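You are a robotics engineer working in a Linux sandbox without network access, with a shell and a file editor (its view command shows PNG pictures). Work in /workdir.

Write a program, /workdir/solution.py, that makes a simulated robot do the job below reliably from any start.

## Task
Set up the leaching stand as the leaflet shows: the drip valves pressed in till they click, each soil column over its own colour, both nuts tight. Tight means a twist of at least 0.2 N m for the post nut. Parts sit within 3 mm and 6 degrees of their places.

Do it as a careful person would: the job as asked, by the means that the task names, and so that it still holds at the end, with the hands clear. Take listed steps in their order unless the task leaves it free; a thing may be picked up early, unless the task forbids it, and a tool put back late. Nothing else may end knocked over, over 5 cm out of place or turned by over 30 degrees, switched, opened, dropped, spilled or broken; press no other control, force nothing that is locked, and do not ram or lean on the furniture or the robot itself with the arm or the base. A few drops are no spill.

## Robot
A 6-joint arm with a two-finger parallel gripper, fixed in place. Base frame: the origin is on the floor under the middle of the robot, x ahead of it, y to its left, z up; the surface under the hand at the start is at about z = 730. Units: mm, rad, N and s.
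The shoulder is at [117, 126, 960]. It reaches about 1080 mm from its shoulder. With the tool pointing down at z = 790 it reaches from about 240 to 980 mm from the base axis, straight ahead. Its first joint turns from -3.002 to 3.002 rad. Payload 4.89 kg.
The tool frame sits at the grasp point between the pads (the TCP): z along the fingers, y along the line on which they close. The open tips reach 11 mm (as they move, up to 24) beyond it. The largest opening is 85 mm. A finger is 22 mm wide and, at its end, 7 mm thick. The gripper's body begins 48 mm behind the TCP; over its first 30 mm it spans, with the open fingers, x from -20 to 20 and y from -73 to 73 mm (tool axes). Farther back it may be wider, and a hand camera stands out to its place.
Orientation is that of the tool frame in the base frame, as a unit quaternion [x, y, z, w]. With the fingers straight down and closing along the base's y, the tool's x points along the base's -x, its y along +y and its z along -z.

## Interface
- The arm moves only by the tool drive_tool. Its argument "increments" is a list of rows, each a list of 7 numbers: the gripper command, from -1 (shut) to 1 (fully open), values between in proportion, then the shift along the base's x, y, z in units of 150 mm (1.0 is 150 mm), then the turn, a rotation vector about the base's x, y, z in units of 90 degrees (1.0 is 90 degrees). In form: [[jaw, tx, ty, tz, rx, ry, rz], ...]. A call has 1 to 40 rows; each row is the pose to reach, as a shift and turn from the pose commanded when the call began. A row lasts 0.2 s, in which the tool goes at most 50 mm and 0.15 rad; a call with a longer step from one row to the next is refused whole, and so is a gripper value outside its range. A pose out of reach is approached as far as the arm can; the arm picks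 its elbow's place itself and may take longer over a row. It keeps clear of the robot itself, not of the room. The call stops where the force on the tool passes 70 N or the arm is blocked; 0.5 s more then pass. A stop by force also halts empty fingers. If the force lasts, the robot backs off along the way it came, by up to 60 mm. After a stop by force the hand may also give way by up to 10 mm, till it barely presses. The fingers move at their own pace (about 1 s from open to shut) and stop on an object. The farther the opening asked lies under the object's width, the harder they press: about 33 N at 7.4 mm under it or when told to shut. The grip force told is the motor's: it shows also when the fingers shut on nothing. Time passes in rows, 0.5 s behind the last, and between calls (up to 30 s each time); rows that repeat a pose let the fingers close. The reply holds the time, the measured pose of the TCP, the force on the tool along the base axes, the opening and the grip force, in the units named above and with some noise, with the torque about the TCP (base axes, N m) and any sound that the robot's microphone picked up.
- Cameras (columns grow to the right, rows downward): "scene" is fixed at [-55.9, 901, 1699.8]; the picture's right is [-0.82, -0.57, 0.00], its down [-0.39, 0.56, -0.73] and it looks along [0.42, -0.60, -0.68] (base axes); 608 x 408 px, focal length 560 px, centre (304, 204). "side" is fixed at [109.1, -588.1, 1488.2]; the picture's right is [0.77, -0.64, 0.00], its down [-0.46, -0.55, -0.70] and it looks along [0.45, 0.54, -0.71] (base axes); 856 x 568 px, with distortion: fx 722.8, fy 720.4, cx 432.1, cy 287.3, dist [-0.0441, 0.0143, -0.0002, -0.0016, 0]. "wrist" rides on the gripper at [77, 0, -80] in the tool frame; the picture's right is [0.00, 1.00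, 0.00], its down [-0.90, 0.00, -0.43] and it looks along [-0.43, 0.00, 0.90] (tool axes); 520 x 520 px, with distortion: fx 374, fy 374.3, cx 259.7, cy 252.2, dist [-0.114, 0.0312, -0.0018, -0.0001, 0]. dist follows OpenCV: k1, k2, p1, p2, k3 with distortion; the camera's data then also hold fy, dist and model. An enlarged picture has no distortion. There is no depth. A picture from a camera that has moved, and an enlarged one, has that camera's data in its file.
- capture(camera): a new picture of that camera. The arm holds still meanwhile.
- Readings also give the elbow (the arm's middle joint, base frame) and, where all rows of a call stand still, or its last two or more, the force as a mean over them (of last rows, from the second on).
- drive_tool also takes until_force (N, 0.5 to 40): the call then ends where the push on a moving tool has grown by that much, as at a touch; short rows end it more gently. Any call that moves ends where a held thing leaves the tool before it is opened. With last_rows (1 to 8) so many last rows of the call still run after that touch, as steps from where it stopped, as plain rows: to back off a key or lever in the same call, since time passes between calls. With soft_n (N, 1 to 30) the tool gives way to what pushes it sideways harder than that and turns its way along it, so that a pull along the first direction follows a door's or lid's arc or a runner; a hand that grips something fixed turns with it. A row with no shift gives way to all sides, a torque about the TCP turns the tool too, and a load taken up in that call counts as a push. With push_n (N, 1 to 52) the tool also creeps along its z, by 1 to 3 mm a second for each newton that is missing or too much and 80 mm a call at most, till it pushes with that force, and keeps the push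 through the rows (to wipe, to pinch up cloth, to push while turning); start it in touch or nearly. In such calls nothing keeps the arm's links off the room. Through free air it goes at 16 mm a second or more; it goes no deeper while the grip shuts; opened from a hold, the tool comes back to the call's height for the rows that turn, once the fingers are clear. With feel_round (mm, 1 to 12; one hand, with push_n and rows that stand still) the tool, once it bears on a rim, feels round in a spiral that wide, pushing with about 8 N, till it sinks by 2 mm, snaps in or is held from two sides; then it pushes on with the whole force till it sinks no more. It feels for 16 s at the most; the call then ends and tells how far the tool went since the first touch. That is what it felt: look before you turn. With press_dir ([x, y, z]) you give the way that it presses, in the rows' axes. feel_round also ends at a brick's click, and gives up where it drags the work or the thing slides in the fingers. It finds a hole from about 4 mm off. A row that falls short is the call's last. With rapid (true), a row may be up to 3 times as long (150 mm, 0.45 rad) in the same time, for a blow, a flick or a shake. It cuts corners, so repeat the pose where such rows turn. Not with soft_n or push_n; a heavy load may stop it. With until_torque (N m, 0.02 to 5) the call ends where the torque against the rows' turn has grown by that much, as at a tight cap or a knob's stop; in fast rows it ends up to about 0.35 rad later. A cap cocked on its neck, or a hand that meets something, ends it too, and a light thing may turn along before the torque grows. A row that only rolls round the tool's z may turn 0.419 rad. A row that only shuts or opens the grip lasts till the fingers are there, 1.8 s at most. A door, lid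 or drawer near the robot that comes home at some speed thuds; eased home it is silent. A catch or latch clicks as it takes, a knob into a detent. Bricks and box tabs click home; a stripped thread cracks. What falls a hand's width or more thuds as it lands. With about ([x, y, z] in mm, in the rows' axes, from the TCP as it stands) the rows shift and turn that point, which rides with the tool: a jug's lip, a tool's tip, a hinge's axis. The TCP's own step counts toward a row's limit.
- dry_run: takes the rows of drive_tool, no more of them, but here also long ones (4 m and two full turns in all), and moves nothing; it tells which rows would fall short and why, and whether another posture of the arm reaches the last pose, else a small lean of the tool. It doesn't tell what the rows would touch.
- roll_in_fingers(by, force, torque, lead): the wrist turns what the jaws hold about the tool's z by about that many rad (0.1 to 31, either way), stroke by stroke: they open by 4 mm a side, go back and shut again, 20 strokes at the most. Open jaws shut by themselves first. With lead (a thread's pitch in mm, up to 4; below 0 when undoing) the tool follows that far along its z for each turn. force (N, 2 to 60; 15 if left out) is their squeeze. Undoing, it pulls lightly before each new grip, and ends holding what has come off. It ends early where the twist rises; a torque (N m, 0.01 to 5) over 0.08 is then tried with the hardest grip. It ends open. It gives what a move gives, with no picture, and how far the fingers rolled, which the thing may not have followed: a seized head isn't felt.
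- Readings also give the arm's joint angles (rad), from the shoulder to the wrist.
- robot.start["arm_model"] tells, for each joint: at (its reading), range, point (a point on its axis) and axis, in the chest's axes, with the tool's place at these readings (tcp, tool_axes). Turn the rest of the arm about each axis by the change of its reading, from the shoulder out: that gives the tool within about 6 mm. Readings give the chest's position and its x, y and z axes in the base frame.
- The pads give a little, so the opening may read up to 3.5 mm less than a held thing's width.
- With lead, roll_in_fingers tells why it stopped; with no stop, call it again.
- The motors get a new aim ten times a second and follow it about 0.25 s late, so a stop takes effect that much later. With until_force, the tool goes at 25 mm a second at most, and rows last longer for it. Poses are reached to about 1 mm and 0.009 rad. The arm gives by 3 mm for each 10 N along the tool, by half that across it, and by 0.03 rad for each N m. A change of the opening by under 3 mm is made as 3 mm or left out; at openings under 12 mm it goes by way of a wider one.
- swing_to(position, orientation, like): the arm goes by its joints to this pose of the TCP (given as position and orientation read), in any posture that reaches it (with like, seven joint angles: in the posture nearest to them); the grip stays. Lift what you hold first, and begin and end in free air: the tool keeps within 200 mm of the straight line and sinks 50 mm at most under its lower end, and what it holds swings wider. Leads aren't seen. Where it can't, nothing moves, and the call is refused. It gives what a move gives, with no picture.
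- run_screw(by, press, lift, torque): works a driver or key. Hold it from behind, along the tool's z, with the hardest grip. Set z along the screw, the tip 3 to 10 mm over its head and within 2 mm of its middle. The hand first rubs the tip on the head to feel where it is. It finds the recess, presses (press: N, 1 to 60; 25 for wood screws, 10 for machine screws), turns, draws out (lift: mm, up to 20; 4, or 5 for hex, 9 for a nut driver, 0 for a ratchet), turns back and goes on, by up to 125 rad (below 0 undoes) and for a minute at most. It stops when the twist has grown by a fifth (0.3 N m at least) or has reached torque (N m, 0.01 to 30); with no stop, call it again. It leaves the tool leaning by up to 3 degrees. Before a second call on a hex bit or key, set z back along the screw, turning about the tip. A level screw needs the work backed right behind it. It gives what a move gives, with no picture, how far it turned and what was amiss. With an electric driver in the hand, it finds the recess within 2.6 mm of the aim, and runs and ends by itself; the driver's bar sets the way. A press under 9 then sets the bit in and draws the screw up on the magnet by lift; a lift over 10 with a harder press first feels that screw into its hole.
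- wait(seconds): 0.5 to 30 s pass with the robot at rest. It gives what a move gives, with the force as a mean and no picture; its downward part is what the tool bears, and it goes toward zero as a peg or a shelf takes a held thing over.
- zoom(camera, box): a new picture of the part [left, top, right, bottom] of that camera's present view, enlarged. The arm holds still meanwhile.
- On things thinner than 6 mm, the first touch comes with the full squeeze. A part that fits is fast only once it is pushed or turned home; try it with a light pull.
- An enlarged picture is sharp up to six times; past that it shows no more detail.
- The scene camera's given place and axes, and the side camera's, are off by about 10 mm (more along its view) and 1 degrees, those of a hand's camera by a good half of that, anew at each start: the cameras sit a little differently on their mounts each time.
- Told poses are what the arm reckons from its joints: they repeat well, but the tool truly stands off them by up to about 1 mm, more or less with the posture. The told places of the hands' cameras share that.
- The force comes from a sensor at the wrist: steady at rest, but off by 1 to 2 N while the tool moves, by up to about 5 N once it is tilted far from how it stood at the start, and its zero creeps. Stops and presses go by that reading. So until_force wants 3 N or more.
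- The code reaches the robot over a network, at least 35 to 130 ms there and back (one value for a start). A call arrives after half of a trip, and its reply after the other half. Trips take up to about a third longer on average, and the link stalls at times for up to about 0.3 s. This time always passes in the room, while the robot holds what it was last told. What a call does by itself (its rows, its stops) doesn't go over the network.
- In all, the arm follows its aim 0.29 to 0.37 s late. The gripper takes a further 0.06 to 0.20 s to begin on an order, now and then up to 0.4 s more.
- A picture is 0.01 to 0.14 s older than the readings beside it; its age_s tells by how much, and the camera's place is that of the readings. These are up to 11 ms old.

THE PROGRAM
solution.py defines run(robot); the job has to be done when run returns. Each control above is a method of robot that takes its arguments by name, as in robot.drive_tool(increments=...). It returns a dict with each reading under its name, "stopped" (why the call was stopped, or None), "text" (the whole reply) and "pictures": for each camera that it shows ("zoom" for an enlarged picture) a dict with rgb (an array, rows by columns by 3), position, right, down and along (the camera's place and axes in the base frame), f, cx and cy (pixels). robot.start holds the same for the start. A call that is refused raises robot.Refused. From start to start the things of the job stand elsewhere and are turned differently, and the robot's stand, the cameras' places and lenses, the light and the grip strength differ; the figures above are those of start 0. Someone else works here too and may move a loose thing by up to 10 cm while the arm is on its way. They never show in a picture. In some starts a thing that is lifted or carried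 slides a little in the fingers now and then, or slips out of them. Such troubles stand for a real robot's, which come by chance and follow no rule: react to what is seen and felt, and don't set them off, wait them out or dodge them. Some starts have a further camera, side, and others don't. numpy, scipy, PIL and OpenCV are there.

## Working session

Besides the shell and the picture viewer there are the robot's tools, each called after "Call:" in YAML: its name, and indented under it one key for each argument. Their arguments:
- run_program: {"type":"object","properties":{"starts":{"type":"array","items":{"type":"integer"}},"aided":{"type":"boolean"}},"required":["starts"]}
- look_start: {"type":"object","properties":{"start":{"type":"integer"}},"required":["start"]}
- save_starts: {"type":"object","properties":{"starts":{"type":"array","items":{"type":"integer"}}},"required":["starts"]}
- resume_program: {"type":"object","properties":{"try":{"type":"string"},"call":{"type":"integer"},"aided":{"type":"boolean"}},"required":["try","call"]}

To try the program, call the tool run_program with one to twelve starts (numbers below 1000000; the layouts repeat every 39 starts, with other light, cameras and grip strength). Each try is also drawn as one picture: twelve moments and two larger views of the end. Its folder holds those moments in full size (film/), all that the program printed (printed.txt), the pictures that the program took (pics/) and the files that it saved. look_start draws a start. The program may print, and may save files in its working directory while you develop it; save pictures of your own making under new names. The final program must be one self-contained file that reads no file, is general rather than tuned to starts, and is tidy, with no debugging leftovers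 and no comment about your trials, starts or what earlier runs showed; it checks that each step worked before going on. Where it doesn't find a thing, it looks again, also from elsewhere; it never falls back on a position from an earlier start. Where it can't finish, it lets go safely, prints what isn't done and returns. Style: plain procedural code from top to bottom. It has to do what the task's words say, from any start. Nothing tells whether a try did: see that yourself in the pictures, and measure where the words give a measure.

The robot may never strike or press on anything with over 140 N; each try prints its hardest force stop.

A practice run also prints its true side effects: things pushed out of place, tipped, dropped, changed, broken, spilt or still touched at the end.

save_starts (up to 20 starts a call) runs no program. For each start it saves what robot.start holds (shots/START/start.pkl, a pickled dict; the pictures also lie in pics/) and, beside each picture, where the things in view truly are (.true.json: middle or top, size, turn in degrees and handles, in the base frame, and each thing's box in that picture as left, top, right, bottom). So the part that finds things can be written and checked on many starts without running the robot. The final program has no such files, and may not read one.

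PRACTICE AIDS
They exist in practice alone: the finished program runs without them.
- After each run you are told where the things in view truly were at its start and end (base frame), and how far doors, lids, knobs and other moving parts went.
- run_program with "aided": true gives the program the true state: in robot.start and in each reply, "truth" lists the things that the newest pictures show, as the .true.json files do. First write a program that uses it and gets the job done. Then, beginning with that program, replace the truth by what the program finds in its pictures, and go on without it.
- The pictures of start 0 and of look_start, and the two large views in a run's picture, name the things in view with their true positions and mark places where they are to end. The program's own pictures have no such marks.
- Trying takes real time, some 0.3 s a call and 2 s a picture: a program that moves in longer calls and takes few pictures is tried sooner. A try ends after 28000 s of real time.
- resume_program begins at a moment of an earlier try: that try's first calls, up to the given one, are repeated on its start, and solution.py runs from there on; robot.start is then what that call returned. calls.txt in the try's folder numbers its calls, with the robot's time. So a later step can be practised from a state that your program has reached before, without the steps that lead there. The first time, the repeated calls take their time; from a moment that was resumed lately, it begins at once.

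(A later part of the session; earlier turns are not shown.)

```bash
cd /workdir; cat src/h_look.py
```

```text
# ---------------------------------------------------------------- looking

SIGHT = unit(np.array([-0.19, 0, 0.98]))
VIEW_AXES = np.array([spin(lean * DEG * way) @ spin(yaw * DEG * Z) @ DOWN for yaw in range(0, 360, 45)
                      for lean in (0, 14, 28, 42) for way in circle(0, 0, 1, 0, 1)[0][:12 if lean else 1]])


def look(rig, target, half):
    """A view, from where the hand is, of what lies within so many mm of the target."""
    lens = rig["robot"].start["pictures"]["wrist"]
    side = len(lens["rgb"])
    local = (to_local(rig, target) - CAMERA_PLACE) @ CAMERA_AXES
    scale = lens["f"] / max(local[2], 40)
    size = int(np.clip(half * scale, 45, side // 2))
    centre = np.clip(local[:2] * scale + (lens["cx"], lens["cy"]), size, side - size).astype(int)
    reply = rig["robot"].zoom(camera="wrist", box=np.r_[centre - size, centre + size].tolist())
    shape = make_shape(boxes=finger_boxes(rig["width"])[:6])
    fingers = {"kind": "fingers", "shape": shape, "p": rig["p"], "R": rig["R"]}
    return dict(make_view(reply["pictures"]["zoom"], rig["error"]), veils=[fingers], white=rig["white"])


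def go_and_look(rig, target, distance, half, slant, yaw=None, earlier=(), thing=None):
    """A view of the target from about the given distance, slant and yaw of the hand: from another side than the
    earlier views, and from where the thing is least hidden. A loaded hand keeps well over the table."""
    stretch = np.repeat([1, 1.2, 1.5], len(VIEW_AXES))
    R = np.tile(VIEW_AXES, (3, 1, 1))
    sights = R @ SIGHT
    eyes = target - distance * stretch[:, None] * sights
    p = eyes - R @ CAMERA_PLACE
    costs = strain(p, R, 0) + 5 * stretch + ((np.arccos(-sights[:, 2]) / DEG - slant) / 15) ** 2
    if rig["held"]:
        costs += length((p - target)[:, :2]) / 25
    if yaw is None:
        costs += 0.4 * length(posture(p, R)[0] - posture(rig["p"], rig["R"])[0])
    else:
        costs += 4 * length(R[..., 0] + spin(yaw * DEG * Z) @ X)
    for view in earlier:
        costs += 8 * np.maximum(1 - length(sights - unit(target - view["eye"])) / 0.85, 0)
    order = np.argsort(costs)[:min(300, np.isfinite(costs).sum())]
    order = order[air_under(p[order], R[order], loaded_hand(rig), skyline(rig), WIDE) > 8][:60]
    if thing:
        others = neighbours(around(rig), thing, 120)
        costs[order] -= [8 * len(outline(thing, eyes[k], others)[0]) / len(outline(thing, eyes[k])[0]) for k in order]
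    for k in sorted(order, key=costs.item)[:4]:
        if travel(rig, p[k], R[k]):
            move(rig, p[k], R[k], rest=1)
            break
    view = look(rig, target, half)
    view["veils"] += [carried(rig)] if rig["held"] else []
    return view


def close_views(rig, thing, half):
    views = []
    for _ in range(2):
        views.append(go_and_look(rig, middle(thing), 2 * half + 70, half, 35, earlier=views, thing=thing))
    return views


def wide_views(rig, centre, xs, ys, slant, yaw=0):
    """Views of a grid of places round the centre."""
    places = [(x, y, 0) for k, y in enumerate(ys) for x in xs[::-1 if k % 2 else 1]]
    return [go_and_look(rig, np.r_[centre[:2], TABLE + 20] + place, 390, 175, slant, yaw) for place in places]


def find_stand(rig):
    """Searches the table, from its middle outward, for the stand."""
    views = []
    for xs, ys in (((640,), (-20, 140)), ((500, 780), (-40, 160)), ((500, 760), (-260, 380))):
        views += wide_views(rig, np.zeros(3), xs, ys, 11)
        guesses = guess_flat("stand", [explain(view, []) for view in views], TABLE, 4)
        stand = max((judge(guess, views, []) for guess in guesses), key=lambda thing: tint_shares(thing, views)[None])
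        if stand["merit"] > 0.1 and tint_shares(stand, views)[None] > 0.3:
            return stand
    raise RuntimeError("the stand wasn't found")


def measure_stand(rig):
    """Finds the stand, and by views of it from all round the error of the camera's mount and the tones of white."""
    rig["stand"], views = find_stand(rig), []
    for yaw, slant, distance in ((0, 10, 200), (-45, 25, 220), (-90, 40, 330), (-135, 10, 290),
                                 (0, 50, 380), (90, 40, 330), (135, 15, 380), (135, 10, 200)):
        views.append(go_and_look(rig, rig["stand"]["p"] + DECK * Z, distance, 170, slant, yaw))
        rig["stand"], rig["error"] = calibrate(rig["stand"], rig["error"], views)
    if rig["stand"]["support"] < 0.3:
        raise RuntimeError("the stand couldn't be measured")
    deck = to_world(rig["stand"], [(x, 28, DECK) for x in STATIONS])
    rig["white"] = np.median(np.vstack([sample(view["tones"], project(view, deck)[0]) for view in views]), axis=0)


def relocate_stand(rig):
    """Measures the stand anew, searching for it if it has gone, and gives the views of it."""
    for lost in (False, True):
        rig["stand"] = find_stand(rig) if lost else rig["stand"]
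        views = [go_and_look(rig, rig["stand"]["p"] + DECK * Z, 330, 175, slant, yaw)
                 for yaw, slant in ((90, 30), (0, 35), (0, 5), (-90, 30))]
        stand = fit(rig["stand"], views, seated(rig), (7, 4, 2.5, 1.5, 1.2), ON_TABLE)
        if stand["support"] > 0.28:
            rig["stand"] = stand
            break
    return views


def find_fixtures(rig, views):
    """Finds the leaflet and the two mats; one that the views don't show stays as it was known."""
    fresh = [explain(view, [rig["stand"]]) for view in views]
    for kind, rest in (("leaflet", TABLE + 1), ("holder mat", TABLE), ("rail mat", TABLE)):
        former = [fixture for fixture in rig["fixtures"] if fixture["kind"] == kind]
        rig["fixtures"] = [fixture for fixture in rig["fixtures"] if fixture["kind"] != kind]
        guesses = [guess for guess in guess_flat(kind, fresh, rest, 8)
                   if all(length(guess["p"] - mat["p"]) > 200 for mat in mats_of(rig) if "mat" in kind)]
        rig["fixtures"] += accept(former + guesses, views, around(rig), {kind: 1}, 0.2) or former


def follow_mats(rig, views):
    """Keeps up with mats that have slid, and with the parts that ride on them."""
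    for mat in mats_of(rig):
        slid = fit(mat, views, around(rig, mat), (14, 9, 5, 3, 1.5), ON_TABLE)
        if slid["support"] > max(0.35, support(mat, views, around(rig, mat)) + 0.12) and coverage(mat, views) > 0.3:
            for part in rig["loose"]:
                if (np.abs(to_local(mat, middle(part))) < mat["shape"]["boxes"][0, :, 1])[:2].all():
                    part.update(p=to_world(slid, to_local(mat, part["p"])), R=slid["R"] @ mat["R"].T @ part["R"])
            mat.update(slid)


def mats_of(rig):
    return [fixture for fixture in rig["fixtures"] if "mat" in fixture["kind"]]


def missing(rig):
    counts = {kind: count - sum(thing["kind"] == kind for thing in around(rig)) for kind, count in KIT.items()}
    return {kind: count for kind, count in counts.items() if count > 0}


def forget(rig, part):
    rig["loose"] = [other for other in rig["loose"] if other is not part]


def confirm(rig, part, views):
    """Fits a loose part anew, also upside down or rolled aside, and gives it.
    Where the views don't bear it out, it is forgotten."""
    forget(rig, part)
    side = axes_along(part["R"][:, 2])[:, 1]
    rolled = [moved(part, shift * side, turn * Z, middle(part)) for shift in (-12, -5, 5, 12) for turn in (-0.15, 0.15)]
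    fits = [judge(guess, views, around(rig)) for guess in [part] + rolled * is_round(part)]
    best = max(fits, key=lambda thing: thing["merit"])
    if is_round(part):
        best = either_way_up(reconsider(best, views, around(rig)), views, around(rig))
    if best["merit"] < (0.24 if part["support"] > PLAIN else 0.33):
        return None
    rig["loose"].append(best)
    return best


def take_stock(rig, views, spare):
    """Checks the loose parts that the views show well, and searches the views for those that are missing.
    Close looks decide about parts that aren't borne out, and about faint sightings, so many more than needed."""
    follow_mats(rig, views)
    shown = [part for part in rig["loose"] if is_round(part) and len(showing(views, part, 50)) > 1]
    doubted = [part for part in shown if not confirm(rig, part, views)]
    rig["loose"] += find_parts(views, around(rig), missing(rig))
    wanted = {kind: count + spare for kind, count in missing(rig).items() if kind in GRIPS}
    for part in doubted + (find_rounds(views, around(rig), wanted, FAINT) if wanted else []):
        credible = part["support"] > 0.3 or length(part["p"] - rig["stand"]["p"]) < 580
        if credible and part["kind"] in missing(rig) and standoff(part, rig["loose"], 0) > -5:
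            closer = close_views(rig, part, 80)
            confirm(rig, (find_rounds(closer, around(rig), {part["kind"]: 1}, 0.42) + [part])[0], closer)


def survey(rig):
    """Looks over the whole table: first from above, on later calls from other sides and farther afield."""
    near, far = ((-160, -40, 80, 200), range(435, -436, -145)), ((-230, -90, 50, 190, 300), range(-560, 561, 160))
    grid, slant, yaw = ((near, 11, 0), (far, 25, 0), (far, 20, 90), (far, 20, -90))[rig["surveys"] % 4]
    rig["surveys"] += 1
    views = wide_views(rig, rig["stand"]["p"], *grid, slant, yaw)
    find_fixtures(rig, views)
    take_stock(rig, views, 5)


def search_near(rig, place):
    take_stock(rig, wide_views(rig, place, (-65, 65), (-70, 70), 11), 1)


def look_at_seat(rig, kind, x):
    """The part of the kind that is in or near a seat, as it sits or leans; None if there is none."""
    seat, raised = seat_of(rig["stand"], kind, x), seat_of(rig["stand"], kind, x, 7)
    views = close_views(rig, seat, 90 if is_round(seat) else 160)
    guesses = [seat, raised]
    if kind in SUNK_UPSIDE_DOWN:
        guesses.append(turned_over(seat_of(rig["stand"], kind, x, -SUNK_UPSIDE_DOWN[kind])))
    play = (3, 3, 5, 0.1, 0.1, 0.01) if is_round(seat) else (3, 3, 5, 0.002, 0.02, 0.02)
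    fits = [fit(guess, views, around(rig), (5, 2.5, 1.5), play, seat["R"]) for guess in guesses]
    leaning = [fit(moved(raised, 0, lean * way, seat["p"] + SEATS[kind][1] * Z), views, around(rig))
               for lean in (0.22, 0.48) for way in circle(0, 0, 1, 0, 1)[0] if is_round(seat)]
    fits += [part for part in leaning if part["support"] > max(0.36, fits[0]["support"] + 0.1)]
    part = max(fits, key=lambda part: part["support"] + 0.04 * (part is fits[0]))
    return part if part["support"] > 0.28 else None
```

```bash
cd /workdir; cat src/i_job.py
```

```text
# ---------------------------------------------------------------- handling parts

def empty_places(rig, kind):
    return [x for x in STEPS[kind] if (kind, x) not in rig["filled"]]


def seats_for(rig, part):
    """The poses in which the part may be let go on the stand."""
    kind = part["kind"]
    return [seat_of(rig["stand"], kind, x, SEATS[kind][2]) for x in empty_places(rig, kind)
            if kind != "column" or COLOURS[STATIONS.index(x)] == part.get("colour")]


def holding(rig):
    return rig["held"] is not None and abs(rig["width"] - rig["held"]["width"] + 1) < 3.5


def withdraw(rig):
    """Lifts the empty hand straight up, clear of all things, and opens it."""
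    rig["held"] = None
    air = air_under(rig["p"][None], rig["R"][None], loaded_hand(rig), skyline(rig), ROOMY)[0]
    move(rig, rig["p"] + max(10 - air, 1) * Z, step=15)
    rig["opening"] = 85


def let_go(rig, opening):
    """Eases the grip first, so that a part under strain isn't flung."""
    set_grip(rig, min(rig["width"] + 3.5, opening))
    set_grip(rig, opening)
    withdraw(rig)


def between_pads(rig, part):
    """The part in the tool's axes, as the shutting pads centre and square it."""
    axes = rig["R"].T @ part["R"]
    if abs(axes[1, 2]) > 0.9:
        along, across = np.sign(axes[1, 2]) * Y, X
    else:
        along, across = unit(axes[:, 2] * (1, 0, 1)), Y if axes[1, 1] > 0 else -Y
    centre = to_local(rig, middle(part)) * (1, 0, 1)
    return dict(part, p=centre - along * height_of(part["kind"]) / 2,
                R=np.column_stack([np.cross(across, along), across, along]))


def still_there(rig, part):
    """Whether a look from where the hand is bears out the part's pose, as far as the part isn't hidden."""
    view, others = look(rig, middle(part), 60 if is_round(part) else 150), neighbours(around(rig), part, 70)
    if in_sight(part, view, others) < 0.4:
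        return True
    seen = fit(part, [view], others, (3, 1.5), (3, 3, 0.05, 0.002, 0.002, 0.1))
    across = np.cross(middle(seen) - middle(part), unit(middle(part) - view["eye"]))
    return seen["support"] > 0.22 and length(across) < 2.5


def lift(rig, height):
    """Lifts the held part, unless it sticks; tells whether it came free."""
    start = rig["p"]
    move(rig, start + height * Z, step=5, until_force=10)
    free = rig["p"][2] > start[2] + height - 4 or not holding(rig)
    if not free:
        lower(rig, start, 20)
    return free


def pick(rig, part, grasp):
    """Takes up a part and tells whether the hand holds it; if not, looks what has become of it."""
    p, R = grasp["p"], grasp["R"]
    rig["opening"] = grasp["opening"]
    if travel(rig, p, R):
        top = to_world(part, skin(part["kind"]))[:, 2].max()
        above = np.r_[p[:2], min(max(top + 38, p[2] + 15), rig["p"][2])]
        if settle(rig, above, R) and still_there(rig, part) and lower(rig, p, 6) < 3:
            rig["held"] = dict(between_pads(rig, part), width=grasp["width"], taken_at=(part["p"], part["R"]),
                               down=-R[2], failed=[])
            set_grip(rig, 0)
            if holding(rig) and lift(rig, 25):
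                forget(rig, part)
                return True
    part["failed"] = [*part.get("failed", ()), (p, R)]
    let_go(rig, grasp["opening"])
    search_near(rig, part["p"])
    return False


def credit(seen, expected):
    """How far a fit of the held part is to be believed: one that has it jump needs more support."""
    shift, turn = length(middle(seen) - middle(expected)), length(seen["R"][:, 2] - expected["R"][:, 2])
    likely = 1 if shift < 3.5 and turn < 0.08 else 0.8 if is_round(seen) else 0.92
    return (seen["support"] - 0.004 * shift - 0.6 * turn) * likely


def fit_load(rig, view):
    """The held part as one picture shows it. That tells the distance of a small part poorly, which is therefore taken
    to have slid downward, if at all, at some time between the grasp and now."""
    part, things = carried(rig), around(rig)
    downs = np.array([rig["R"] @ part["down"], -Z])
    fits = [fit(moved(part, slide * unit(downs.sum(0)), turn * rig["R"][:, 1], rig["p"]), [view], things,
                (4, 2.5, 1.5, 1), (3, 2, 4, 0.003, 0.001 + abs(turn), 0.003), rig["R"])
            for slide, turn in product((0, -4, 4, 8, 13, 19), (0, -0.04, 0.04, -0.14, 0.14))]
    seen = max(fits, key=lambda thing: credit(thing, part))
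    if seen["support"] < 0.25 or in_sight(part, view, things) < 0.5 * in_sight(part, view, []):
        return part
    sight = unit(rig["p"] - view["eye"])
    across, shift = np.cross(rig["R"][:, 1], sight), to_world(seen, to_local(part, rig["p"])) - rig["p"]
    depths = (shift @ across - np.clip(shift @ across, -0.8, 0.8)) * np.clip(downs @ sight / (downs @ across), -3, 3)
    depth = np.clip(shift @ sight, depths.min(), depths.max())
    return dict(seen, p=seen["p"] + is_round(part) * (depth - shift @ sight) * sight)


def look_at_load(rig):
    """Measures how the held part sits in the fingers. Gives the view, trued up sideways by that part."""
    part = carried(rig)
    view = look(rig, (middle(part) + part["p"]) / 2, 65 if is_round(part) else 150)
    part = fit_load(rig, view)
    view["eye"] = view["eye"] - to_local(rig, middle(part))[1] * rig["R"][:, 1]
    rig["held"] = between_pads(rig, part)
    return dict(view, veils=view["veils"] + [carried(rig)])


def suited(rig, release, shift=0):
    """The release, with the tool pose that it takes as the held part now sits."""
    goal = dict(release["goal"], p=release["goal"]["p"] + shift)
    R = spin(np.cross(release["R"] @ rig["held"]["R"][:, 2], goal["R"][:, 2])) @ release["R"]
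    return dict(release, goal=goal, p=goal["p"] - R @ rig["held"]["p"], R=R)


def bring(rig, goals):
    """Carries the held part to above the best of the goals, and gives the release."""
    maps = relief(around(rig))
    for _ in range(3):
        release = best_release(to_local(rig["held"], 0 * Z), rig["held"]["R"].T, rig["held"]["width"], goals, maps)
        if release["cost"] == np.inf or not travel(rig, release["p"], release["R"]) or not holding(rig):
            return None
        move(rig, rig["p"], rest=1)
        look_at_load(rig)
        if length(suited(rig, release)["p"] - release["p"]) < 4:
            break
    return suited(rig, release)


def put_down(rig):
    """Sets the held part down on free ground, or else where it was taken from."""
    former = dict(thing_at(rig["held"]["kind"], *rig["held"]["taken_at"]), cost=30)
    goals = resting_places(former["kind"], seats_for(rig, rig["held"]), mats_of(rig), relief(around(rig)))
    release = bring(rig, goals + [former])
    if release:
        settle(rig, release["p"] + 15 * Z, release["R"])
    elif holding(rig):
        travel(rig, rig["p"] + middle(former) - middle(carried(rig)), rig["R"])
    if holding(rig):
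        lower(rig, np.r_[rig["p"][:2], release["p"][2] - 8 if release else TABLE], 4)
        rig["loose"].append(carried(rig))
        let_go(rig, rig["held"]["width"] + 12)
    else:
        withdraw(rig)
        search_near(rig, rig["p"])


def seat_shift(rig, view):
    """How far one view shows the stand, with all on it, to be off its reckoned place; None if it isn't there."""
    things, axes = [rig["stand"], *seated(rig)], axes_along(carried(rig)["p"] - view["eye"])[:, :2]
    scans = [entry for thing in things for entry in scan(thing, [view], neighbours(things, thing, 300), 3)]
    shift = axes @ solve_step(scans, [edges["direction"] @ axes for _, edges in scans], 3, np.ones(2), np.zeros(2))
    agreed = sum(match(edges, edges["direction"] @ shift, 0.4)[1] @ edges["weight"] for _, edges in scans)
    shown = sum(edges["weight"].sum() for _, edges in scans)
    return np.zeros(3) if shown < 60 else shift if agreed > 0.36 * shown else None


def feel_down(rig, p, beyond):
    """Lowers the held part to a place, feeling for the hole where it meets a rim; tells whether it got there.
    A valve goes stiffly for the last 6 mm, and stands by itself from there on."""
    stiff = 6 if rig["held"]["kind"] == "valve" else 0
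    short = lower(rig, p - beyond * Z, 5) - beyond
    if short > max(stiff + 1, 2.5) and holding(rig):
        move(rig, rig["p"], rest=2, push_n=8, feel_round=4, press_dir=[0, 0, -1])
    if short > 2.5:
        short = lower(rig, np.r_[rig["p"][:2], p[2] - beyond], 12 if stiff else 6) - beyond
    return holding(rig) and -4.3 < short < max(stiff, 2.5)


def jiggle(rig, size):
    """Swings the held bar to and fro round its lower hole, and levels it."""
    bar = carried(rig)
    pivot = min(to_world(bar, np.outer(POSTS, X)), key=lambda hole: hole[2])
    poses = [moved(rig, size * np.sin(5 * phase) * bar["R"][:, 0], size * np.sin(phase) / 55 * Z, pivot)
             for phase in np.linspace(0, 2 * np.pi, 22)]
    follow(rig, np.array([pose["p"] for pose in poses]), np.array([pose["R"] for pose in poses]))
    look_at_load(rig)
    level = moved(rig, 0, np.cross(carried(rig)["R"][:, 2], Z), middle(carried(rig)))
    move(rig, level["p"], level["R"], rest=1)


def thread_bar(rig):
    """Eases a bar onto the thick parts of both posts, step by step. An end that catches tips the bar in the fingers."""
    gate, depth, size = TABLE + GATES[rig["held"]["kind"]], 3.5, 1.3
    while depth < 11 and size < 3.3 and holding(rig):
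        short = lower(rig, rig["p"] + (gate - depth - carried(rig)["p"][2]) * Z, 5)
        look_at_load(rig)
        if short < 2 and tilt_of(carried(rig)["R"]) < 0.9 * DEG:
            depth += 3.5
        else:
            move(rig, rig["p"] - np.clip(short - 1, 0, 1) * Z)
            jiggle(rig, size)
            size += 0.2
    return depth > 11


def insert(rig, release):
    """Aims the held part at its seat by a picture of both and lowers it; tells whether it is felt and seen in."""
    kind = rig["held"]["kind"]
    hover = (SEATS[kind][1] - SEATS[kind][2] + 7) * Z
    if not settle(rig, release["p"] + hover, release["R"]):
        return False
    view = look_at_load(rig)
    shift = seat_shift(rig, view) if kind in GRIPS else 0
    if shift is None:
        return False
    release = suited(rig, release, shift)
    if not settle(rig, release["p"] + hover, release["R"]):
        return False
    if kind in GRIPS:
        down = feel_down(rig, release["p"], 3)
    else:
        down = thread_bar(rig) and feel_down(rig, np.r_[rig["p"][:2], suited(rig, release)["p"][2]], 5.5)
    if not down:
        return False
    look_at_load(rig)
    off = carried(rig)["p"] - release["goal"]["p"]
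    return length(off[:2]) < 6 and abs(off[2]) < 8 and tilt_of(carried(rig)["R"]) < 14 * DEG


def push(rig, part, stroke):
    """Pushes a part gently with one finger, and looks where it has got to."""
    rig["opening"] = stroke["opening"]
    p, R = stroke["p"], stroke["R"]
    if travel(rig, p, R) and settle(rig, p + 40 * Z, R) and lower(rig, p, 5) < 4:
        move(rig, rig["p"] + stroke["shift"] + 4 * unit(stroke["shift"]), step=1.5, until_force=3.5)
        move(rig, rig["p"] - 3 * unit(stroke["shift"]))
    withdraw(rig)
    part["failed"] = [*part.get("failed", ()), (p, R)]
    search_near(rig, part["p"])


def shift_aside(rig, part):
    """Moves a part to free ground, where it lies handier; tells whether there was a way to try it."""
    maps = relief(around(rig, part))
    plan = plan_move(part, resting_places(part["kind"], seats_for(rig, part), mats_of(rig), maps), maps)
    if plan["cost"] < np.inf and pick(rig, part, plan["grasp"]):
        put_down(rig)
    return plan["cost"] < np.inf


def make_room(rig, part):
    """For a part that can't go straight to its seat: moves it, pushes it out, or moves away what hinders either."""
    if shift_aside(rig, part):
        return
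    fixed = [rig["stand"], *rig["fixtures"], *seated(rig)]
    ideal = next(grasps(part, relief(fixed)), None) or plan_push(part, fixed)
    stroke = plan_push(part, around(rig, part))
    if ideal["cost"] < np.inf and ("shift" not in ideal or stroke["cost"] > ideal["cost"] + 2.5):
        needed = np.vstack([to_world(ideal, hand_points(ideal["opening"], 10)[:, :3]),
                            to_world(part, skin(part["kind"])) + ideal.get("shift", 0)])
        near = neighbours(rig["loose"], part, 110)
        for other in sorted(near, key=lambda other: distance_to(other, needed).min())[:3]:
            other = confirm(rig, other, close_views(rig, other, 80)) if is_round(other) else None
            if other and shift_aside(rig, other):
                return
    if stroke["cost"] < np.inf:
        push(rig, part, stroke)


def hand_over(rig, kind, x, height):
    """Takes the hand to above a seat; gives the best upright tool pose at the given height over it."""
    release = best_release(height * Z, DOWN, grip_width(kind), [seat_of(rig["stand"], kind, x)], relief(around(rig)))
    arrived = release["cost"] < np.inf and travel(rig, release["p"], release["R"])
    return release["p"] if arrived and settle(rig, release["p"] + 22 * Z, release["R"]) else None


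def press_valve(rig, x):
    """Presses a valve down with the shut fingertips till it clicks; tells whether it is home."""
    rig["opening"] = 0
    p = hand_over(rig, "valve", x, height_of("valve") + tip_reach(0))
    if p is None:
        return False
    unloaded = rig["force"]
    clicked = "heard" in move(rig, p - 2 * Z, step=2, until_force=6)["text"]
    for _ in range(35):
        load = rig["force"] - unloaded
        if load[2] > (12 if clicked else 54) or not -2.5 < rig["p"][2] - p[2] < 13:
            break
        clicked |= "heard" in move(rig, rig["p"] + np.r_[GIVE * load[:2], -1.1], rest=2)["text"]
    return abs(rig["p"][2] - p[2]) < (2.5 if clicked else 1.5)


def tighten_nut(rig, x, restart):
    """Runs a nut down its post till the twist is reached, and tells whether it was. One that bound on its way is
    first backed off."""
    rig["opening"] = grip_width("nut") + 14
    p = hand_over(rig, "nut", x, tip_reach(grip_width("nut")) + 4)
    if p is None or lower(rig, p + 4.5 * Z, 6) > 3:
        return False
    if restart:
        note(rig, rig["robot"].roll_in_fingers(by=-9, force=30))
    for _ in range(5):
        reply = note(rig, rig["robot"].roll_in_fingers(by=31, force=15, torque=0.35, lead=1))
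        if reply["stopped"] or rig["p"][2] < p[2] - 3:
            break
    return "torque" in (reply["stopped"] or "")


def finish_seat(rig, kind, x):
    """Presses or tightens a part that was left on its seat, and looks whether it sits there. If so, it is booked as
    fitted; if not, it counts as loose again."""
    fast = False
    for _ in range(3):
        fast = press_valve(rig, x) if kind == "valve" else tighten_nut(rig, x, fast) if kind == "nut" else True
        withdraw(rig)
        part = look_at_seat(rig, kind, x)
        if not part or length((part["p"] - seat_of(rig["stand"], kind, x)["p"])[:2]) > 2.5:
            relocate_stand(rig)
            part = look_at_seat(rig, kind, x)
        seat = seat_of(rig["stand"], kind, x)
        if not part:
            search_near(rig, seat["p"])
            return
        off = middle(part) - middle(seat)
        if length(off[:2]) > 3 or tilt_of(part["R"]) > 6 * DEG or off[2] > 2 and kind not in ("valve", "nut"):
            rig["loose"].append(part)
            return
        if fast and off[2] < 2:
            rig["filled"].append((kind, x))
            return
    raise RuntimeError(f"a {kind} won't go home")


# ---------------------------------------------------------------- the job

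def plan_for(rig, part):
    return plan_move(part, seats_for(rig, part), relief(around(rig, part)))


def deliver(rig):
    """Puts the held part into one of the empty places. Failing that it is set down, or searched for if it fell;
    either way the seats near by are checked for a part that has fallen into them."""
    kind = rig["held"]["kind"]
    for attempt in range(4):
        release = bring(rig, seats_for(rig, rig["held"])) if holding(rig) else None
        if not release:
            break
        if insert(rig, release) or holding(rig) and not lift(rig, SEATS[kind][1]):
            let_go(rig, release["opening"])
            finish_seat(rig, kind, release["goal"]["station"])
            return
        if holding(rig) and attempt % 2 == 0:
            relocate_stand(rig)
    place, fell = rig["p"], not holding(rig)
    near = [seat for seat in seats_for(rig, rig["held"]) if length((seat["p"] - place)[:2]) < 70]
    if fell:
        withdraw(rig)
    else:
        put_down(rig)
    for seat in near:
        if look_at_seat(rig, kind, seat["station"]):
            finish_seat(rig, kind, seat["station"])
    if fell or missing(rig):
        search_near(rig, place)


def recover(rig, kind):
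    """For a kind of which no loose part is known: finishes one that is found in a seat, or searches the table."""
    taken = [x for x in empty_places(rig, kind) if look_at_seat(rig, kind, x)]
    if taken:
        finish_seat(rig, kind, taken[0])
    elif rig["surveys"] < 7:
        survey(rig)
    else:
        raise RuntimeError(f"a {kind} wasn't found")


def fit_one(rig, kind, wary):
    """One attempt to bring a part of the kind to one of the empty places. If wary, poor sightings aren't relied on."""
    parts = [part for part in rig["loose"] if part["kind"] == kind]
    if all(wary and part["support"] < 0.4 for part in parts):
        rig["loose"] = [part for part in rig["loose"] if part["kind"] != kind]
        recover(rig, kind)
        return
    guess = min(parts, key=lambda part: plan_for(rig, part)["cost"])
    part = confirm(rig, guess, close_views(rig, guess, 80 if is_round(guess) else 160))
    if not part:
        search_near(rig, guess["p"])
        return
    plan = plan_for(rig, part)
    if plan["cost"] == np.inf:
        make_room(rig, part)
    elif pick(rig, part, plan["grasp"]):
        deliver(rig)


def review(rig, kind):
    """Looks the stand over at the end of a step, and sees to any part that has been knocked off its seat meanwhile."""
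    views = relocate_stand(rig)
    for x in STEPS[kind]:
        rig["filled"].remove((kind, x))
        if support(seat_of(rig["stand"], kind, x), views, around(rig)) > 0.22:
            rig["filled"].append((kind, x))
        else:
            finish_seat(rig, kind, x)


def do_step(rig, kind):
    """Fits all parts of a kind, and returns only once they are seen in their places."""
    rig["due"] = [(kind, x) for x in STEPS[kind]]
    for attempt in range(10 + 5 * len(STEPS[kind])):
        fit_one(rig, kind, attempt > len(STEPS[kind]) + 1 and attempt % 4 == 0)
        if not empty_places(rig, kind):
            review(rig, kind)
        if not empty_places(rig, kind):
            return
    raise RuntimeError(f"a {kind} couldn't be fitted")


def assemble(rig):
    """Finds all things, then goes through the leaflet's steps."""
    measure_stand(rig)
    survey(rig)
    if len(rig["fixtures"]) < 3:
        survey(rig)
    if len(rig["fixtures"]) < 3:
        raise RuntimeError("the leaflet or a mat wasn't found")
    for kind in STEPS:
        do_step(rig, kind)


def run(robot):
    rig = {"robot": robot, "opening": 85, "error": np.zeros(6), "white": np.array([5.1, 0, 0]), "stand": None,
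           "fixtures": [], "loose": [], "due": [], "filled": [], "held": None, "surveys": 0}
    note(rig, robot.start)
    try:
        assemble(rig)
        print("The stand is set up.")
    except (RuntimeError, robot.Refused) as trouble:
        undone = [kind for kind in STEPS for _ in empty_places(rig, kind)]
        print(f"Stopped: {trouble}. Not fitted: {', '.join(undone)}.")
        if holding(rig):
            put_down(rig)
    withdraw(rig)
    travel(rig, np.array([400.0, 0.0, 1080.0]), DOWN)
```

```bash
cd /workdir; cat src/a_shapes.py src/b_kit.py src/c_fit.py
```

```text
"""Sets up the soil leaching stand: vials, valve bar, drip valves, guide bar, nuts, columns, cups.

Everything is found with the wrist camera, by fitting the outlines of known shapes to picture edges.
A thing is a dict with its kind, its place p and its axes R; lengths are in mm, angles in rad.
"""
from functools import lru_cache
from itertools import product

import cv2
import numpy as np
from numpy.lib.stride_tricks import sliding_window_view
from scipy.spatial.transform import Rotation

# ---------------------------------------------------------------- geometry

X, Y, Z = np.eye(3)
DOWN = np.diag([-1.0, 1.0, -1.0])
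DEG = np.pi / 180


def spin(vector):
    return cv2.Rodrigues(np.asarray(vector, float))[0]


def spin_of(R):
    return Rotation.from_matrix(R).as_rotvec()


def length(v):
    return np.sqrt(np.einsum("...k,...k", v, v))


def unit(v):
    return v / np.maximum(length(v), 1e-9)[..., None]


def axes_along(axis):
    """Axes whose z is the given direction and whose y is level."""
    axis = unit(np.asarray(axis, float))
    side = unit(np.cross(Z, axis)) if abs(axis[2]) < 0.99999 else Y
    return np.column_stack([np.cross(side, axis), side, axis])


def tilt_of(R):
    return np.arccos(np.clip(R[2, 2], -1, 1))


def thing_at(kind, p, R=np.eye(3)):
    return {"kind": kind, "shape": SHAPES[kind], "p": np.array(p, float), "R": np.array(R, float)}


def moved(thing, shift, turn, pivot):
    """A copy of the thing, turned about the pivot and shifted."""
    return dict(thing, p=pivot + shift + spin(turn) @ (thing["p"] - pivot), R=spin(turn) @ thing["R"])


def to_world(thing, points):
    return np.asarray(points, float) @ thing["R"].T + thing["p"]


def to_local(thing, points):
    return (np.asarray(points, float) - thing["p"]) @ thing["R"]


# ---------------------------------------------------------------- shapes

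def rectangle(x0, x1, y0, y1, z, corner=0.0):
    return [(x0 + corner, y, z, x1 - corner, y, z) for y in (y0, y1)] + \
           [(x, y0 + corner, z, x, y1 - corner, z) for x in (x0, x1)]


def circle(x, y, r, z, step):
    angle = np.linspace(0, 2 * np.pi, max(12, int(2 * np.pi * r / step)), endpoint=False)
    out = np.column_stack([np.cos(angle), np.sin(angle), 0 * angle])
    return out * r + (x, y, z), np.cross(Z, out)


def make_shape(rods=(), boxes=(), bores=(), rings=(), sunk=(), lines=(), tints=(), step=2.5):
    """Upright rods (x, y, r, z0, z1) and boxes (x0, x1, y0, y1, z0, z1) less their bores, with their visible edges:
    rings (x, y, r, z), rings sunk under a chamfer and lines (from, to), and coloured spots (x, y, z, tint)."""
    edges = [(np.zeros((0, 3)), np.zeros((0, 3)))] + [circle(*ring, min(step, 2.5)) for ring in sunk]
    sunk_count = sum(len(points) for points, _ in edges)
    edges += [circle(*ring, min(step, 2.5)) for ring in rings]
    for a, b in np.reshape(lines, (-1, 2, 3)):
        count = max(2, int(length(b - a) / step))
        edges.append((a + np.outer((np.arange(count) + 0.5) / count, b - a), np.tile(unit(b - a), (count, 1))))
    flanks = [(x, y, z, r, side) for x, y, r, z0, z1 in rods for side in (-1, 1)
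              for z in np.linspace(z0 + 1.6, z1 - 1.6, max(2, int((z1 - z0) / min(step, 2.5))))]
    return {"rods": np.reshape(rods, (-1, 5)).astype(float), "boxes": np.reshape(boxes, (-1, 3, 2)).astype(float),
            "points": np.vstack([e[0] for e in edges]), "tangents": np.vstack([e[1] for e in edges]),
            "bores": np.reshape(bores, (-1, 5)), "flanks": np.reshape(flanks, (-1, 5)), "sunk": sunk_count,
            "spots": np.reshape([t[:3] for t in tints], (-1, 3)).astype(float), "tints": [t[3] for t in tints]}


def turned_shape(steps, rings, tints=()):
    """A round part, standing on its origin, from steps (r, z0, z1), rings (r, z) and tinted rings (r, z, tint)."""
    return make_shape(rods=[(0, 0, *s) for s in steps], rings=[(0, 0, *r) for r in rings], step=2.0,
                      tints=[(*spot, tint) for r, z, tint in tints for spot in circle(0, 0, r, z, 20)[0][::2]])


TABLE = 730.0
MAT = 8.0
COLOURS = ("red", "yellow", "green", "blue")
STATIONS = (-82.5, -27.5, 27.5, 82.5)
POSTS = (-130.0, 130.0)
DECK, VALVE_SHOULDER, GUIDE_SHOULDER, POST_TOP = 22.0, 72.0, 135.0, 155.0
LEAFLET_LEAN = spin(30 * DEG * Y)
LEAFLET_PATCHES = (-48.5, -83.5, -118.5, -153.5)
SOCKETS = (("valve", -44, 10), ("column", 111, MAT))
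MAT_TINTS = [(x, y, MAT, "slate") for x in range(-140, 141, 20) for y in (-110, -70, -30)]

SHAPES = {
    "stand": make_shape(
        boxes=[(-145, 145, -40, 40, 0, DECK)],
        rods=[(x, 0, *step) for x in POSTS for step in
              ((8, DECK, VALVE_SHOULDER), (5.5, VALVE_SHOULDER, GUIDE_SHOULDER), (2.9, GUIDE_SHOULDER, POST_TOP))],
        bores=[(x, 0, 15.3, 9, 60) for x in STATIONS],
        rings=[(x, 0, 16.8, DECK) for x in STATIONS],
        sunk=[(x, 0, 15.3, DECK - 1.5) for x in STATIONS],
        lines=rectangle(-145, 145, -40, 40, DECK, 5)
        + [line for x in STATIONS for line in rectangle(x - 18, x + 18, -40, -24, DECK, 1)[1:]],
        tints=[(x + dx, -32, DECK, colour) for x, colour in zip(STATIONS, COLOURS) for dx in range(-14, 15, 4)]),
    "holder mat": make_shape(
        boxes=[(-149, 149, -120, 120, 0, MAT)],
        rods=[(x, y, r, MAT, top) for y in STATIONS for x, r, top in ((-44, 9.5, 26), (111, 17.6, 38))],
        bores=[(x, y, r, MAT, 70) for y in STATIONS for x, r in ((-44, 4.3), (111, 12.5))],
        rings=[(x, y, r, top) for y in STATIONS
               for x, r, top in ((-44, 9.5, 26), (-44, 4.3, 26), (111, 17.6, 38), (111, 12.5, 38))],
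        lines=rectangle(-149, 149, -120, 120, MAT, 5), tints=MAT_TINTS, step=5),
    "rail mat": make_shape(
        boxes=[(-149, 149, -120, 120, 0, MAT)] + [(x - 4, x + 4, -11, 111, MAT, 15) for x in (-56, 56)],
        lines=rectangle(-149, 149, -120, 120, MAT, 5)
        + [line for x in (-56, 56) for line in rectangle(x - 4, x + 4, -11, 111, 15)], tints=MAT_TINTS, step=5),
    "leaflet": make_shape(
        boxes=[(0, 60, -213, 213, 0, 297)],
        lines=[(0, -200, z, 0, 200, z) for z in (0, 8.5, 100, 181.5)] + [(0, y, 9, 0, y, 260) for y in (-209, 0, 209)]
        + [(0, -9, z, 0, -192, z) for z in (23, 76)],
        tints=[(0, y + dy, 29, colour) for y, colour in zip(LEAFLET_PATCHES, COLOURS) for dy in range(-8, 9, 2)],
        step=5),
    "valve bar": make_shape(
        boxes=[(-145, 145, -18, 18, 0, 12)],
        sunk=[(x, 0, 4.1, 10.9) for x in STATIONS] + [(x, 0, 5.8, 10.8) for x in POSTS],
        lines=rectangle(-100, 100, -16.1, -12.8, 12) + rectangle(-100, 100, 12.8, 16.1, 12)
        + [(k * 103, y, 12, k * 139, y, 12) for k in (-1, 1) for y in (-18, 18)]
        + [(x, -12, 12, x, 12, 12) for x in (-145, 145)]),
    "guide bar": make_shape(
        boxes=[(-145, 145, -20, 20, 0, 10)],
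        sunk=[(x, 0, 12.3, 8.8) for x in STATIONS] + [(x, 0, 3.3, 8.8) for x in POSTS],
        lines=rectangle(-145, 145, -20, 20, 10, 5)),
    "vial": make_shape(rods=[(0, 0, 15, 0, 55)], sunk=[(0, 0, 15.1, 51)], step=2.0,
                       rings=[(0, 0, 14.9, 1.2), (0, 0, 15.2, 44), (0, 0, 13, 55), (0, 0, 15, 55)]),
    "valve": turned_shape([(4, 0, 16), (10, 16, 32), (8.5, 32, 42)],
                          [(3, 0.1), (9.9, 16.1), (9.9, 31.9), (8.4, 41.9), (5.2, 42)],
                          [(8.5, 20, "orange"), (6, 27, "orange")]),
    "nut": turned_shape([(8.5, 0, 5.5), (13.5, 5.5, 15)], [(13.5, 5.5), (13.1, 15), (3.9, 15), (8.5, 0), (3.9, 0)],
                        [(7, 10, "dark"), (11, 10, "dark")]),
    "column": turned_shape([(3, 0, 8), (12, 8, 83)], [(3, 0), (12, 8), (12, 43), (12, 83), (10, 83)],
                           [(8, z, "sleeve") for z in (50, 63, 78)]),
    "cup": turned_shape([(9.5, 0, 10), (18, 10, 40)], [(8.2, 0), (9.45, 1.3), (18, 10), (18, 40), (15.3, 40)]),
}
KIT = {"column": 4, "valve": 4, "cup": 4, "nut": 2, "vial": 4, "valve bar": 1, "guide bar": 1}


def is_round(thing):
    return not len(thing["shape"]["boxes"])


def height_of(kind):
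    shape = SHAPES[kind]
    return max([*shape["rods"][:, 4], *shape["boxes"][:, 2, 1]])


def middle(thing):
    return thing["p"] + (thing["R"][:, 2] * height_of(thing["kind"]) / 2 if thing["kind"] in KIT else 0)


def turned_over(part):
    """A round part the other way up, with its widest piece in the same place."""
    widest = max(part["shape"]["rods"], key=lambda rod: rod[2])
    return dict(part, p=to_world(part, widest[3:].sum() * Z), R=part["R"] @ DOWN)


def signed_distance(gaps):
    return length(np.maximum(gaps, 0)) + np.minimum(gaps.max(-1), 0)


def rod_distance(local, x, y, r, z0, z1):
    radial = np.hypot(local[..., 0] - x, local[..., 1] - y) - r
    return signed_distance(np.stack([radial, np.abs(local[..., 2] - (z0 + z1) / 2) - (z1 - z0) / 2], -1))


def distance_to(thing, points):
    """How far points are from the thing's surface; below zero inside it."""
    shape, local = thing["shape"], to_local(thing, points)
    nearest = np.min([signed_distance(np.abs(local - box.mean(1)) - np.ptp(box, axis=1) / 2) for box in shape["boxes"]]
                     + [rod_distance(local, *rod) for rod in shape["rods"]], axis=0)
    return np.max([nearest] + [-rod_distance(local, *bore) for bore in shape["bores"]], axis=0)


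def lattice(box, step):
    return np.array(list(product(*[np.linspace(a, b, int(np.ceil((b - a) / step)) + 1) for a, b in box])))


@lru_cache(None)
def skin(kind):
    """Points all over a part, in its own axes."""
    shape = SHAPES[kind]
    return np.vstack([lattice(box, 12) for box in shape["boxes"]]
                     + [circle(x, y, r, z, 6)[0] for x, y, r, z0, z1 in shape["rods"]
                        for z, in lattice([(z0, z1)], 10)])


def lowest(thing):
    return to_world(thing, skin(thing["kind"]))[:, 2].min()


# ---------------------------------------------------------------- outlines and their fit to pictures

def crossings(shape, starts, rays, grow):
    """How far along rays, given in the shape's axes, they enter and leave each piece; one that misses leaves first."""
    start, ray = starts[:, None, :], rays[:, None, :] + 1e-7
    rods, boxes = shape["rods"], shape["boxes"]
    off = start[..., :2] - rods[:, :2]
    a = (ray[..., :2] ** 2).sum(-1)
    b = (off * ray[..., :2]).sum(-1)
    root = np.sqrt(np.maximum(b * b - a * ((off ** 2).sum(-1) - (rods[:, 2] + grow) ** 2), 0))
    bottom = (rods[:, 3] - grow - start[..., 2]) / ray[..., 2]
    top = (rods[:, 4] + grow - start[..., 2]) / ray[..., 2]
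    enter = np.maximum((-b - root) / a, np.minimum(bottom, top))
    leave = np.minimum((-b + root) / a, np.maximum(bottom, top))
    if not len(boxes):
        return enter, leave
    low, high = (boxes[..., 0] - grow - start) / ray, (boxes[..., 1] + grow - start) / ray
    return np.hstack([enter, np.minimum(low, high).max(-1)]), np.hstack([leave, np.maximum(low, high).min(-1)])


def blocked(shape, points, eye, grow):
    """Which points, given in the shape's axes, the shape hides from the eye."""
    enter, leave = crossings(shape, points, eye - points, grow)
    return (np.maximum(enter, 0) < np.minimum(leave, 1)).any(1)


def outline(thing, eye, others=()):
    """Points and tangents of the edges of a thing that can be seen from the eye."""
    shape, near = thing["shape"], to_local(thing, eye)
    flanks = shape["flanks"]
    towards = near[:2] - flanks[:, :2]
    angle = np.arctan2(towards[:, 1], towards[:, 0])
    angle += flanks[:, 4] * np.arccos(np.minimum(1, flanks[:, 3] / np.maximum(length(towards), 1e-6)))
    sides = flanks[:, :3] + flanks[:, 3:4] * np.column_stack([np.cos(angle), np.sin(angle), 0 * angle])
    points = np.vstack([shape["points"], sides])
    tangents = np.vstack([shape["tangents"], np.tile(Z, (len(sides), 1))])
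    seen = ~blocked(shape, points + np.outer(np.arange(len(points)) < shape["sunk"], 4 * Z), near, -0.12)
    points, tangents = to_world(thing, points[seen]), tangents[seen] @ thing["R"].T
    for other in others:
        seen = ~blocked(other["shape"], to_local(other, points), to_local(other, eye), other.get("veil", 0.6))
        points, tangents = points[seen], tangents[seen]
    return points, tangents


def project(view, points):
    """Pixels and depths of points."""
    local = (points - view["eye"]) @ view["axes"]
    depth = np.maximum(local[..., 2], 1.0)
    return local[..., :2] * (view["f"] / depth)[..., None] + view["centre"], depth


def in_picture(view, pixels, border=3):
    height, width = view["rgb"].shape[:2]
    return ((pixels >= border) & (pixels <= (width - 1 - border, height - 1 - border))).all(-1)


def aim_of(view, z):
    """The point at height z that the middle of the picture shows."""
    ray = view["axes"] @ np.r_[np.array(view["rgb"].shape[1::-1]) / 2 - view["centre"], view["f"]]
    return view["eye"] + ray * (z - view["eye"][2]) / ray[2]


def sample(image, pixels):
    pixels = np.asarray(pixels, np.float32)
    flat = pixels.reshape(len(pixels), -1, 2)
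    values = cv2.remap(image, flat, None, cv2.INTER_LINEAR, borderMode=cv2.BORDER_REPLICATE)
    return values.reshape(pixels.shape[:-1] + image.shape[2:])


def mount_camera(view, error):
    """Sets the view's true place from the told one and the mount's error (shift and turn, camera axes)."""
    view["eye"] = view["told_eye"] + view["told_axes"] @ error[:3]
    view["axes"] = view["told_axes"] @ spin(error[3:])


def make_view(picture, error):
    """A picture with its camera; its tones are log brightness, red against green and yellow against blue."""
    u, _, vt = np.linalg.svd(np.column_stack([picture["right"], picture["down"], picture["along"]]))
    view = {"rgb": picture["rgb"], "f": picture["f"], "centre": np.array([picture["cx"], picture["cy"]]),
            "told_eye": np.array(picture["position"], float), "told_axes": u @ vt, "veils": []}
    mount_camera(view, error)
    logs = np.log(cv2.GaussianBlur(view["rgb"].astype(np.float32), (0, 0), 0.8) + 14)
    view["tones"] = logs @ np.array([[0.33, 0.8, 0.5], [0.34, -0.8, 0.5], [0.33, 0, -1.0]], np.float32)
    steps = length(view["tones"][::4, 2:] - view["tones"][::4, :-2]) / 2
    view["grain"] = max(0.002, float(np.median(steps)))
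    return view


def edges_near(view, points, tangents, reach):
    """Scans the picture across an outline, so many mm to either side. Gives the scanned points, the direction
    in space that is across the outline, and the offsets (mm) and strengths (0 to 1) of the edges met."""
    pixels, depth = project(view, points)
    along = project(view, points + tangents)[0] - pixels
    scale = view["f"] / depth
    weight = np.minimum(length(along) / scale, 1)
    keep = in_picture(view, pixels) & (weight > 0.1)
    if "unexplained" in view and keep.any():
        keep &= sample(view["unexplained"], pixels) > 0
    if keep.sum() < 4:
        return None
    points, pixels, along, scale, weight = points[keep], pixels[keep], unit(along[keep]), scale[keep], weight[keep]
    normal = along[:, ::-1] * (1, -1)
    stride = max(1.0, reach * np.median(scale) / 16)
    half = int(reach * np.median(scale) / stride) + 3
    line = pixels[:, None] + (np.arange(-half, half + 1) * stride)[:, None] * normal[:, None]
    spread = max(1.2, 0.4 * np.median(scale))
    lanes = [sample(view["tones"], line + k * spread * along[:, None]) for k in (-1, 0, 1)]
    profile = sum(lanes) / 3
    across = length(profile[:, 2:] - profile[:, :-2]) / 2
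    lengthwise = length(lanes[2] - lanes[0])[:, 2:-2] / (2 * spread) * stride
    before, here, after = across[:, :-2], across[:, 1:-1], across[:, 2:]
    clean = np.maximum(here - 1.5 * np.maximum(lengthwise - view["grain"], 0) - 0.8 * view["grain"], 0)
    strength = ((here > before) & (here >= after)) * clean / (clean + 2 * view["grain"])
    fine = np.clip(0.5 * (before - after) / np.minimum(before - 2 * here + after, -1e-9), -0.5, 0.5)
    offsets = (np.arange(2 - half, half - 1) + fine) * (stride / scale)[:, None]
    slope = (pixels - view["centre"]) / view["f"]
    direction = np.column_stack([normal, -(normal * slope).sum(1)]) @ view["axes"].T
    return {"points": points, "direction": direction, "offsets": offsets, "strength": strength,
            "weight": weight, "pixel": 1 / scale}


def scan(thing, views, others, reach):
    """The edges near the thing's outline, for each view that shows it."""
    found = []
    for view in views:
        edges = edges_near(view, *outline(thing, view["eye"], list(others) + view["veils"]), reach)
        if edges is not None:
            found.append((view, edges))
    return found


def match(edges, shifts, tolerance):
    """For each outline point, once moved across by so much: its best edge's offset, and how well that agrees."""
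    width = np.hypot(tolerance, 0.7 * edges["pixel"])[:, None]
    merit = edges["strength"] * np.exp(-0.5 * ((edges["offsets"] - shifts[:, None]) / width) ** 2)
    rows, best = np.arange(len(merit)), merit.argmax(1)
    return edges["offsets"][rows, best], merit[rows, best]


def solve_step(scans, slopes, reach, stiffness, strayed):
    """The change of the unknowns that best lays the outlines on edges; slopes tell how each moves the points."""
    change = np.zeros(len(stiffness))
    for tolerance in reach * np.array([0.6, 0.45, 0.33, 0.25, 0.18]):
        normal, pull = np.diag(stiffness), -stiffness * strayed
        for (_, edges), slope in zip(scans, slopes):
            offset, merit = match(edges, slope @ change, tolerance)
            weight = merit * edges["weight"] / (0.3 + edges["pixel"] ** 2 + tolerance ** 2)
            normal = normal + slope.T @ (slope * weight[:, None])
            pull = pull + slope.T @ (weight * offset)
        change = np.linalg.solve(normal, pull)
    return change


def rigid_slopes(edges, pivot, axes):
    direction = edges["direction"]
    return np.hstack([direction @ axes, np.cross(edges["points"] - pivot, direction) @ axes])


def in_sight(thing, view, others):
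    """The share of the thing's outline in a picture that isn't hidden."""
    shown = [in_picture(view, project(view, outline(thing, view["eye"], veils)[0])[0]).sum()
             for veils in (list(others) + view["veils"], ())]
    return shown[0] / max(shown[1], 1)


def support(thing, views, others=()):
    """How much of the thing's outline lies on edges, from 0 to 1. What is hidden counts a little against it."""
    got = 0.0
    total = 4 + 0.2 * sum(in_picture(view, project(view, outline(thing, view["eye"])[0])[0]).sum() for view in views)
    for _, edges in scan(thing, views, others, 1.0):
        got += match(edges, 0 * edges["weight"], 0.4)[1] @ edges["weight"]
        total += 0.8 * edges["weight"].sum()
    return got / total


def fit(thing, views, others=(), reaches=(5, 3, 1.5), play=(20, 20, 20, 0.5, 0.5, 0.5), axes=np.eye(3), pivot=None):
    """A copy of the thing, moved onto the edges in the views. Play is how far it may well be off:
    shifts along, then turns about, the given axes."""
    pivot = middle(thing) if pivot is None else pivot
    strayed = np.zeros(6)
    for reach in reaches:
        scans = scan(thing, views, others, reach)
        slopes = [rigid_slopes(edges, pivot, axes) for _, edges in scans]
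        change = solve_step(scans, slopes, reach, 1 / np.square(play), strayed)
        strayed += change
        thing = moved(thing, axes @ change[:3], axes @ change[3:], pivot)
        pivot = pivot + axes @ change[:3]
    return dict(thing, support=support(thing, views, others))


def calibrate(stand, error, views):
    """Fits the stand and the error of the camera's mount together, from first guesses of both."""
    stand, error = dict(stand), error.copy()
    play = np.array([30, 30, 0.01, 1e-4, 1e-4, 0.3, 6, 6, 6, 0.012, 0.012, 0.012])
    for reach in (18, 14, 10, 7, 4, 2.5, 1.5, 1.2):
        scans = scan(stand, views, (), reach)
        slopes = [np.hstack([rigid_slopes(edges, stand["p"], np.eye(3)),
                             -rigid_slopes(edges, view["eye"], view["axes"])]) for view, edges in scans]
        change = solve_step(scans, slopes, reach, 1 / play ** 2, np.r_[np.zeros(6), error])
        stand["p"], stand["R"] = stand["p"] + change[:3], spin(change[5] * Z) @ stand["R"]
        error += change[6:]
        for view in views:
            mount_camera(view, error)
    stand["support"] = support(stand, views)
    return stand, error
```

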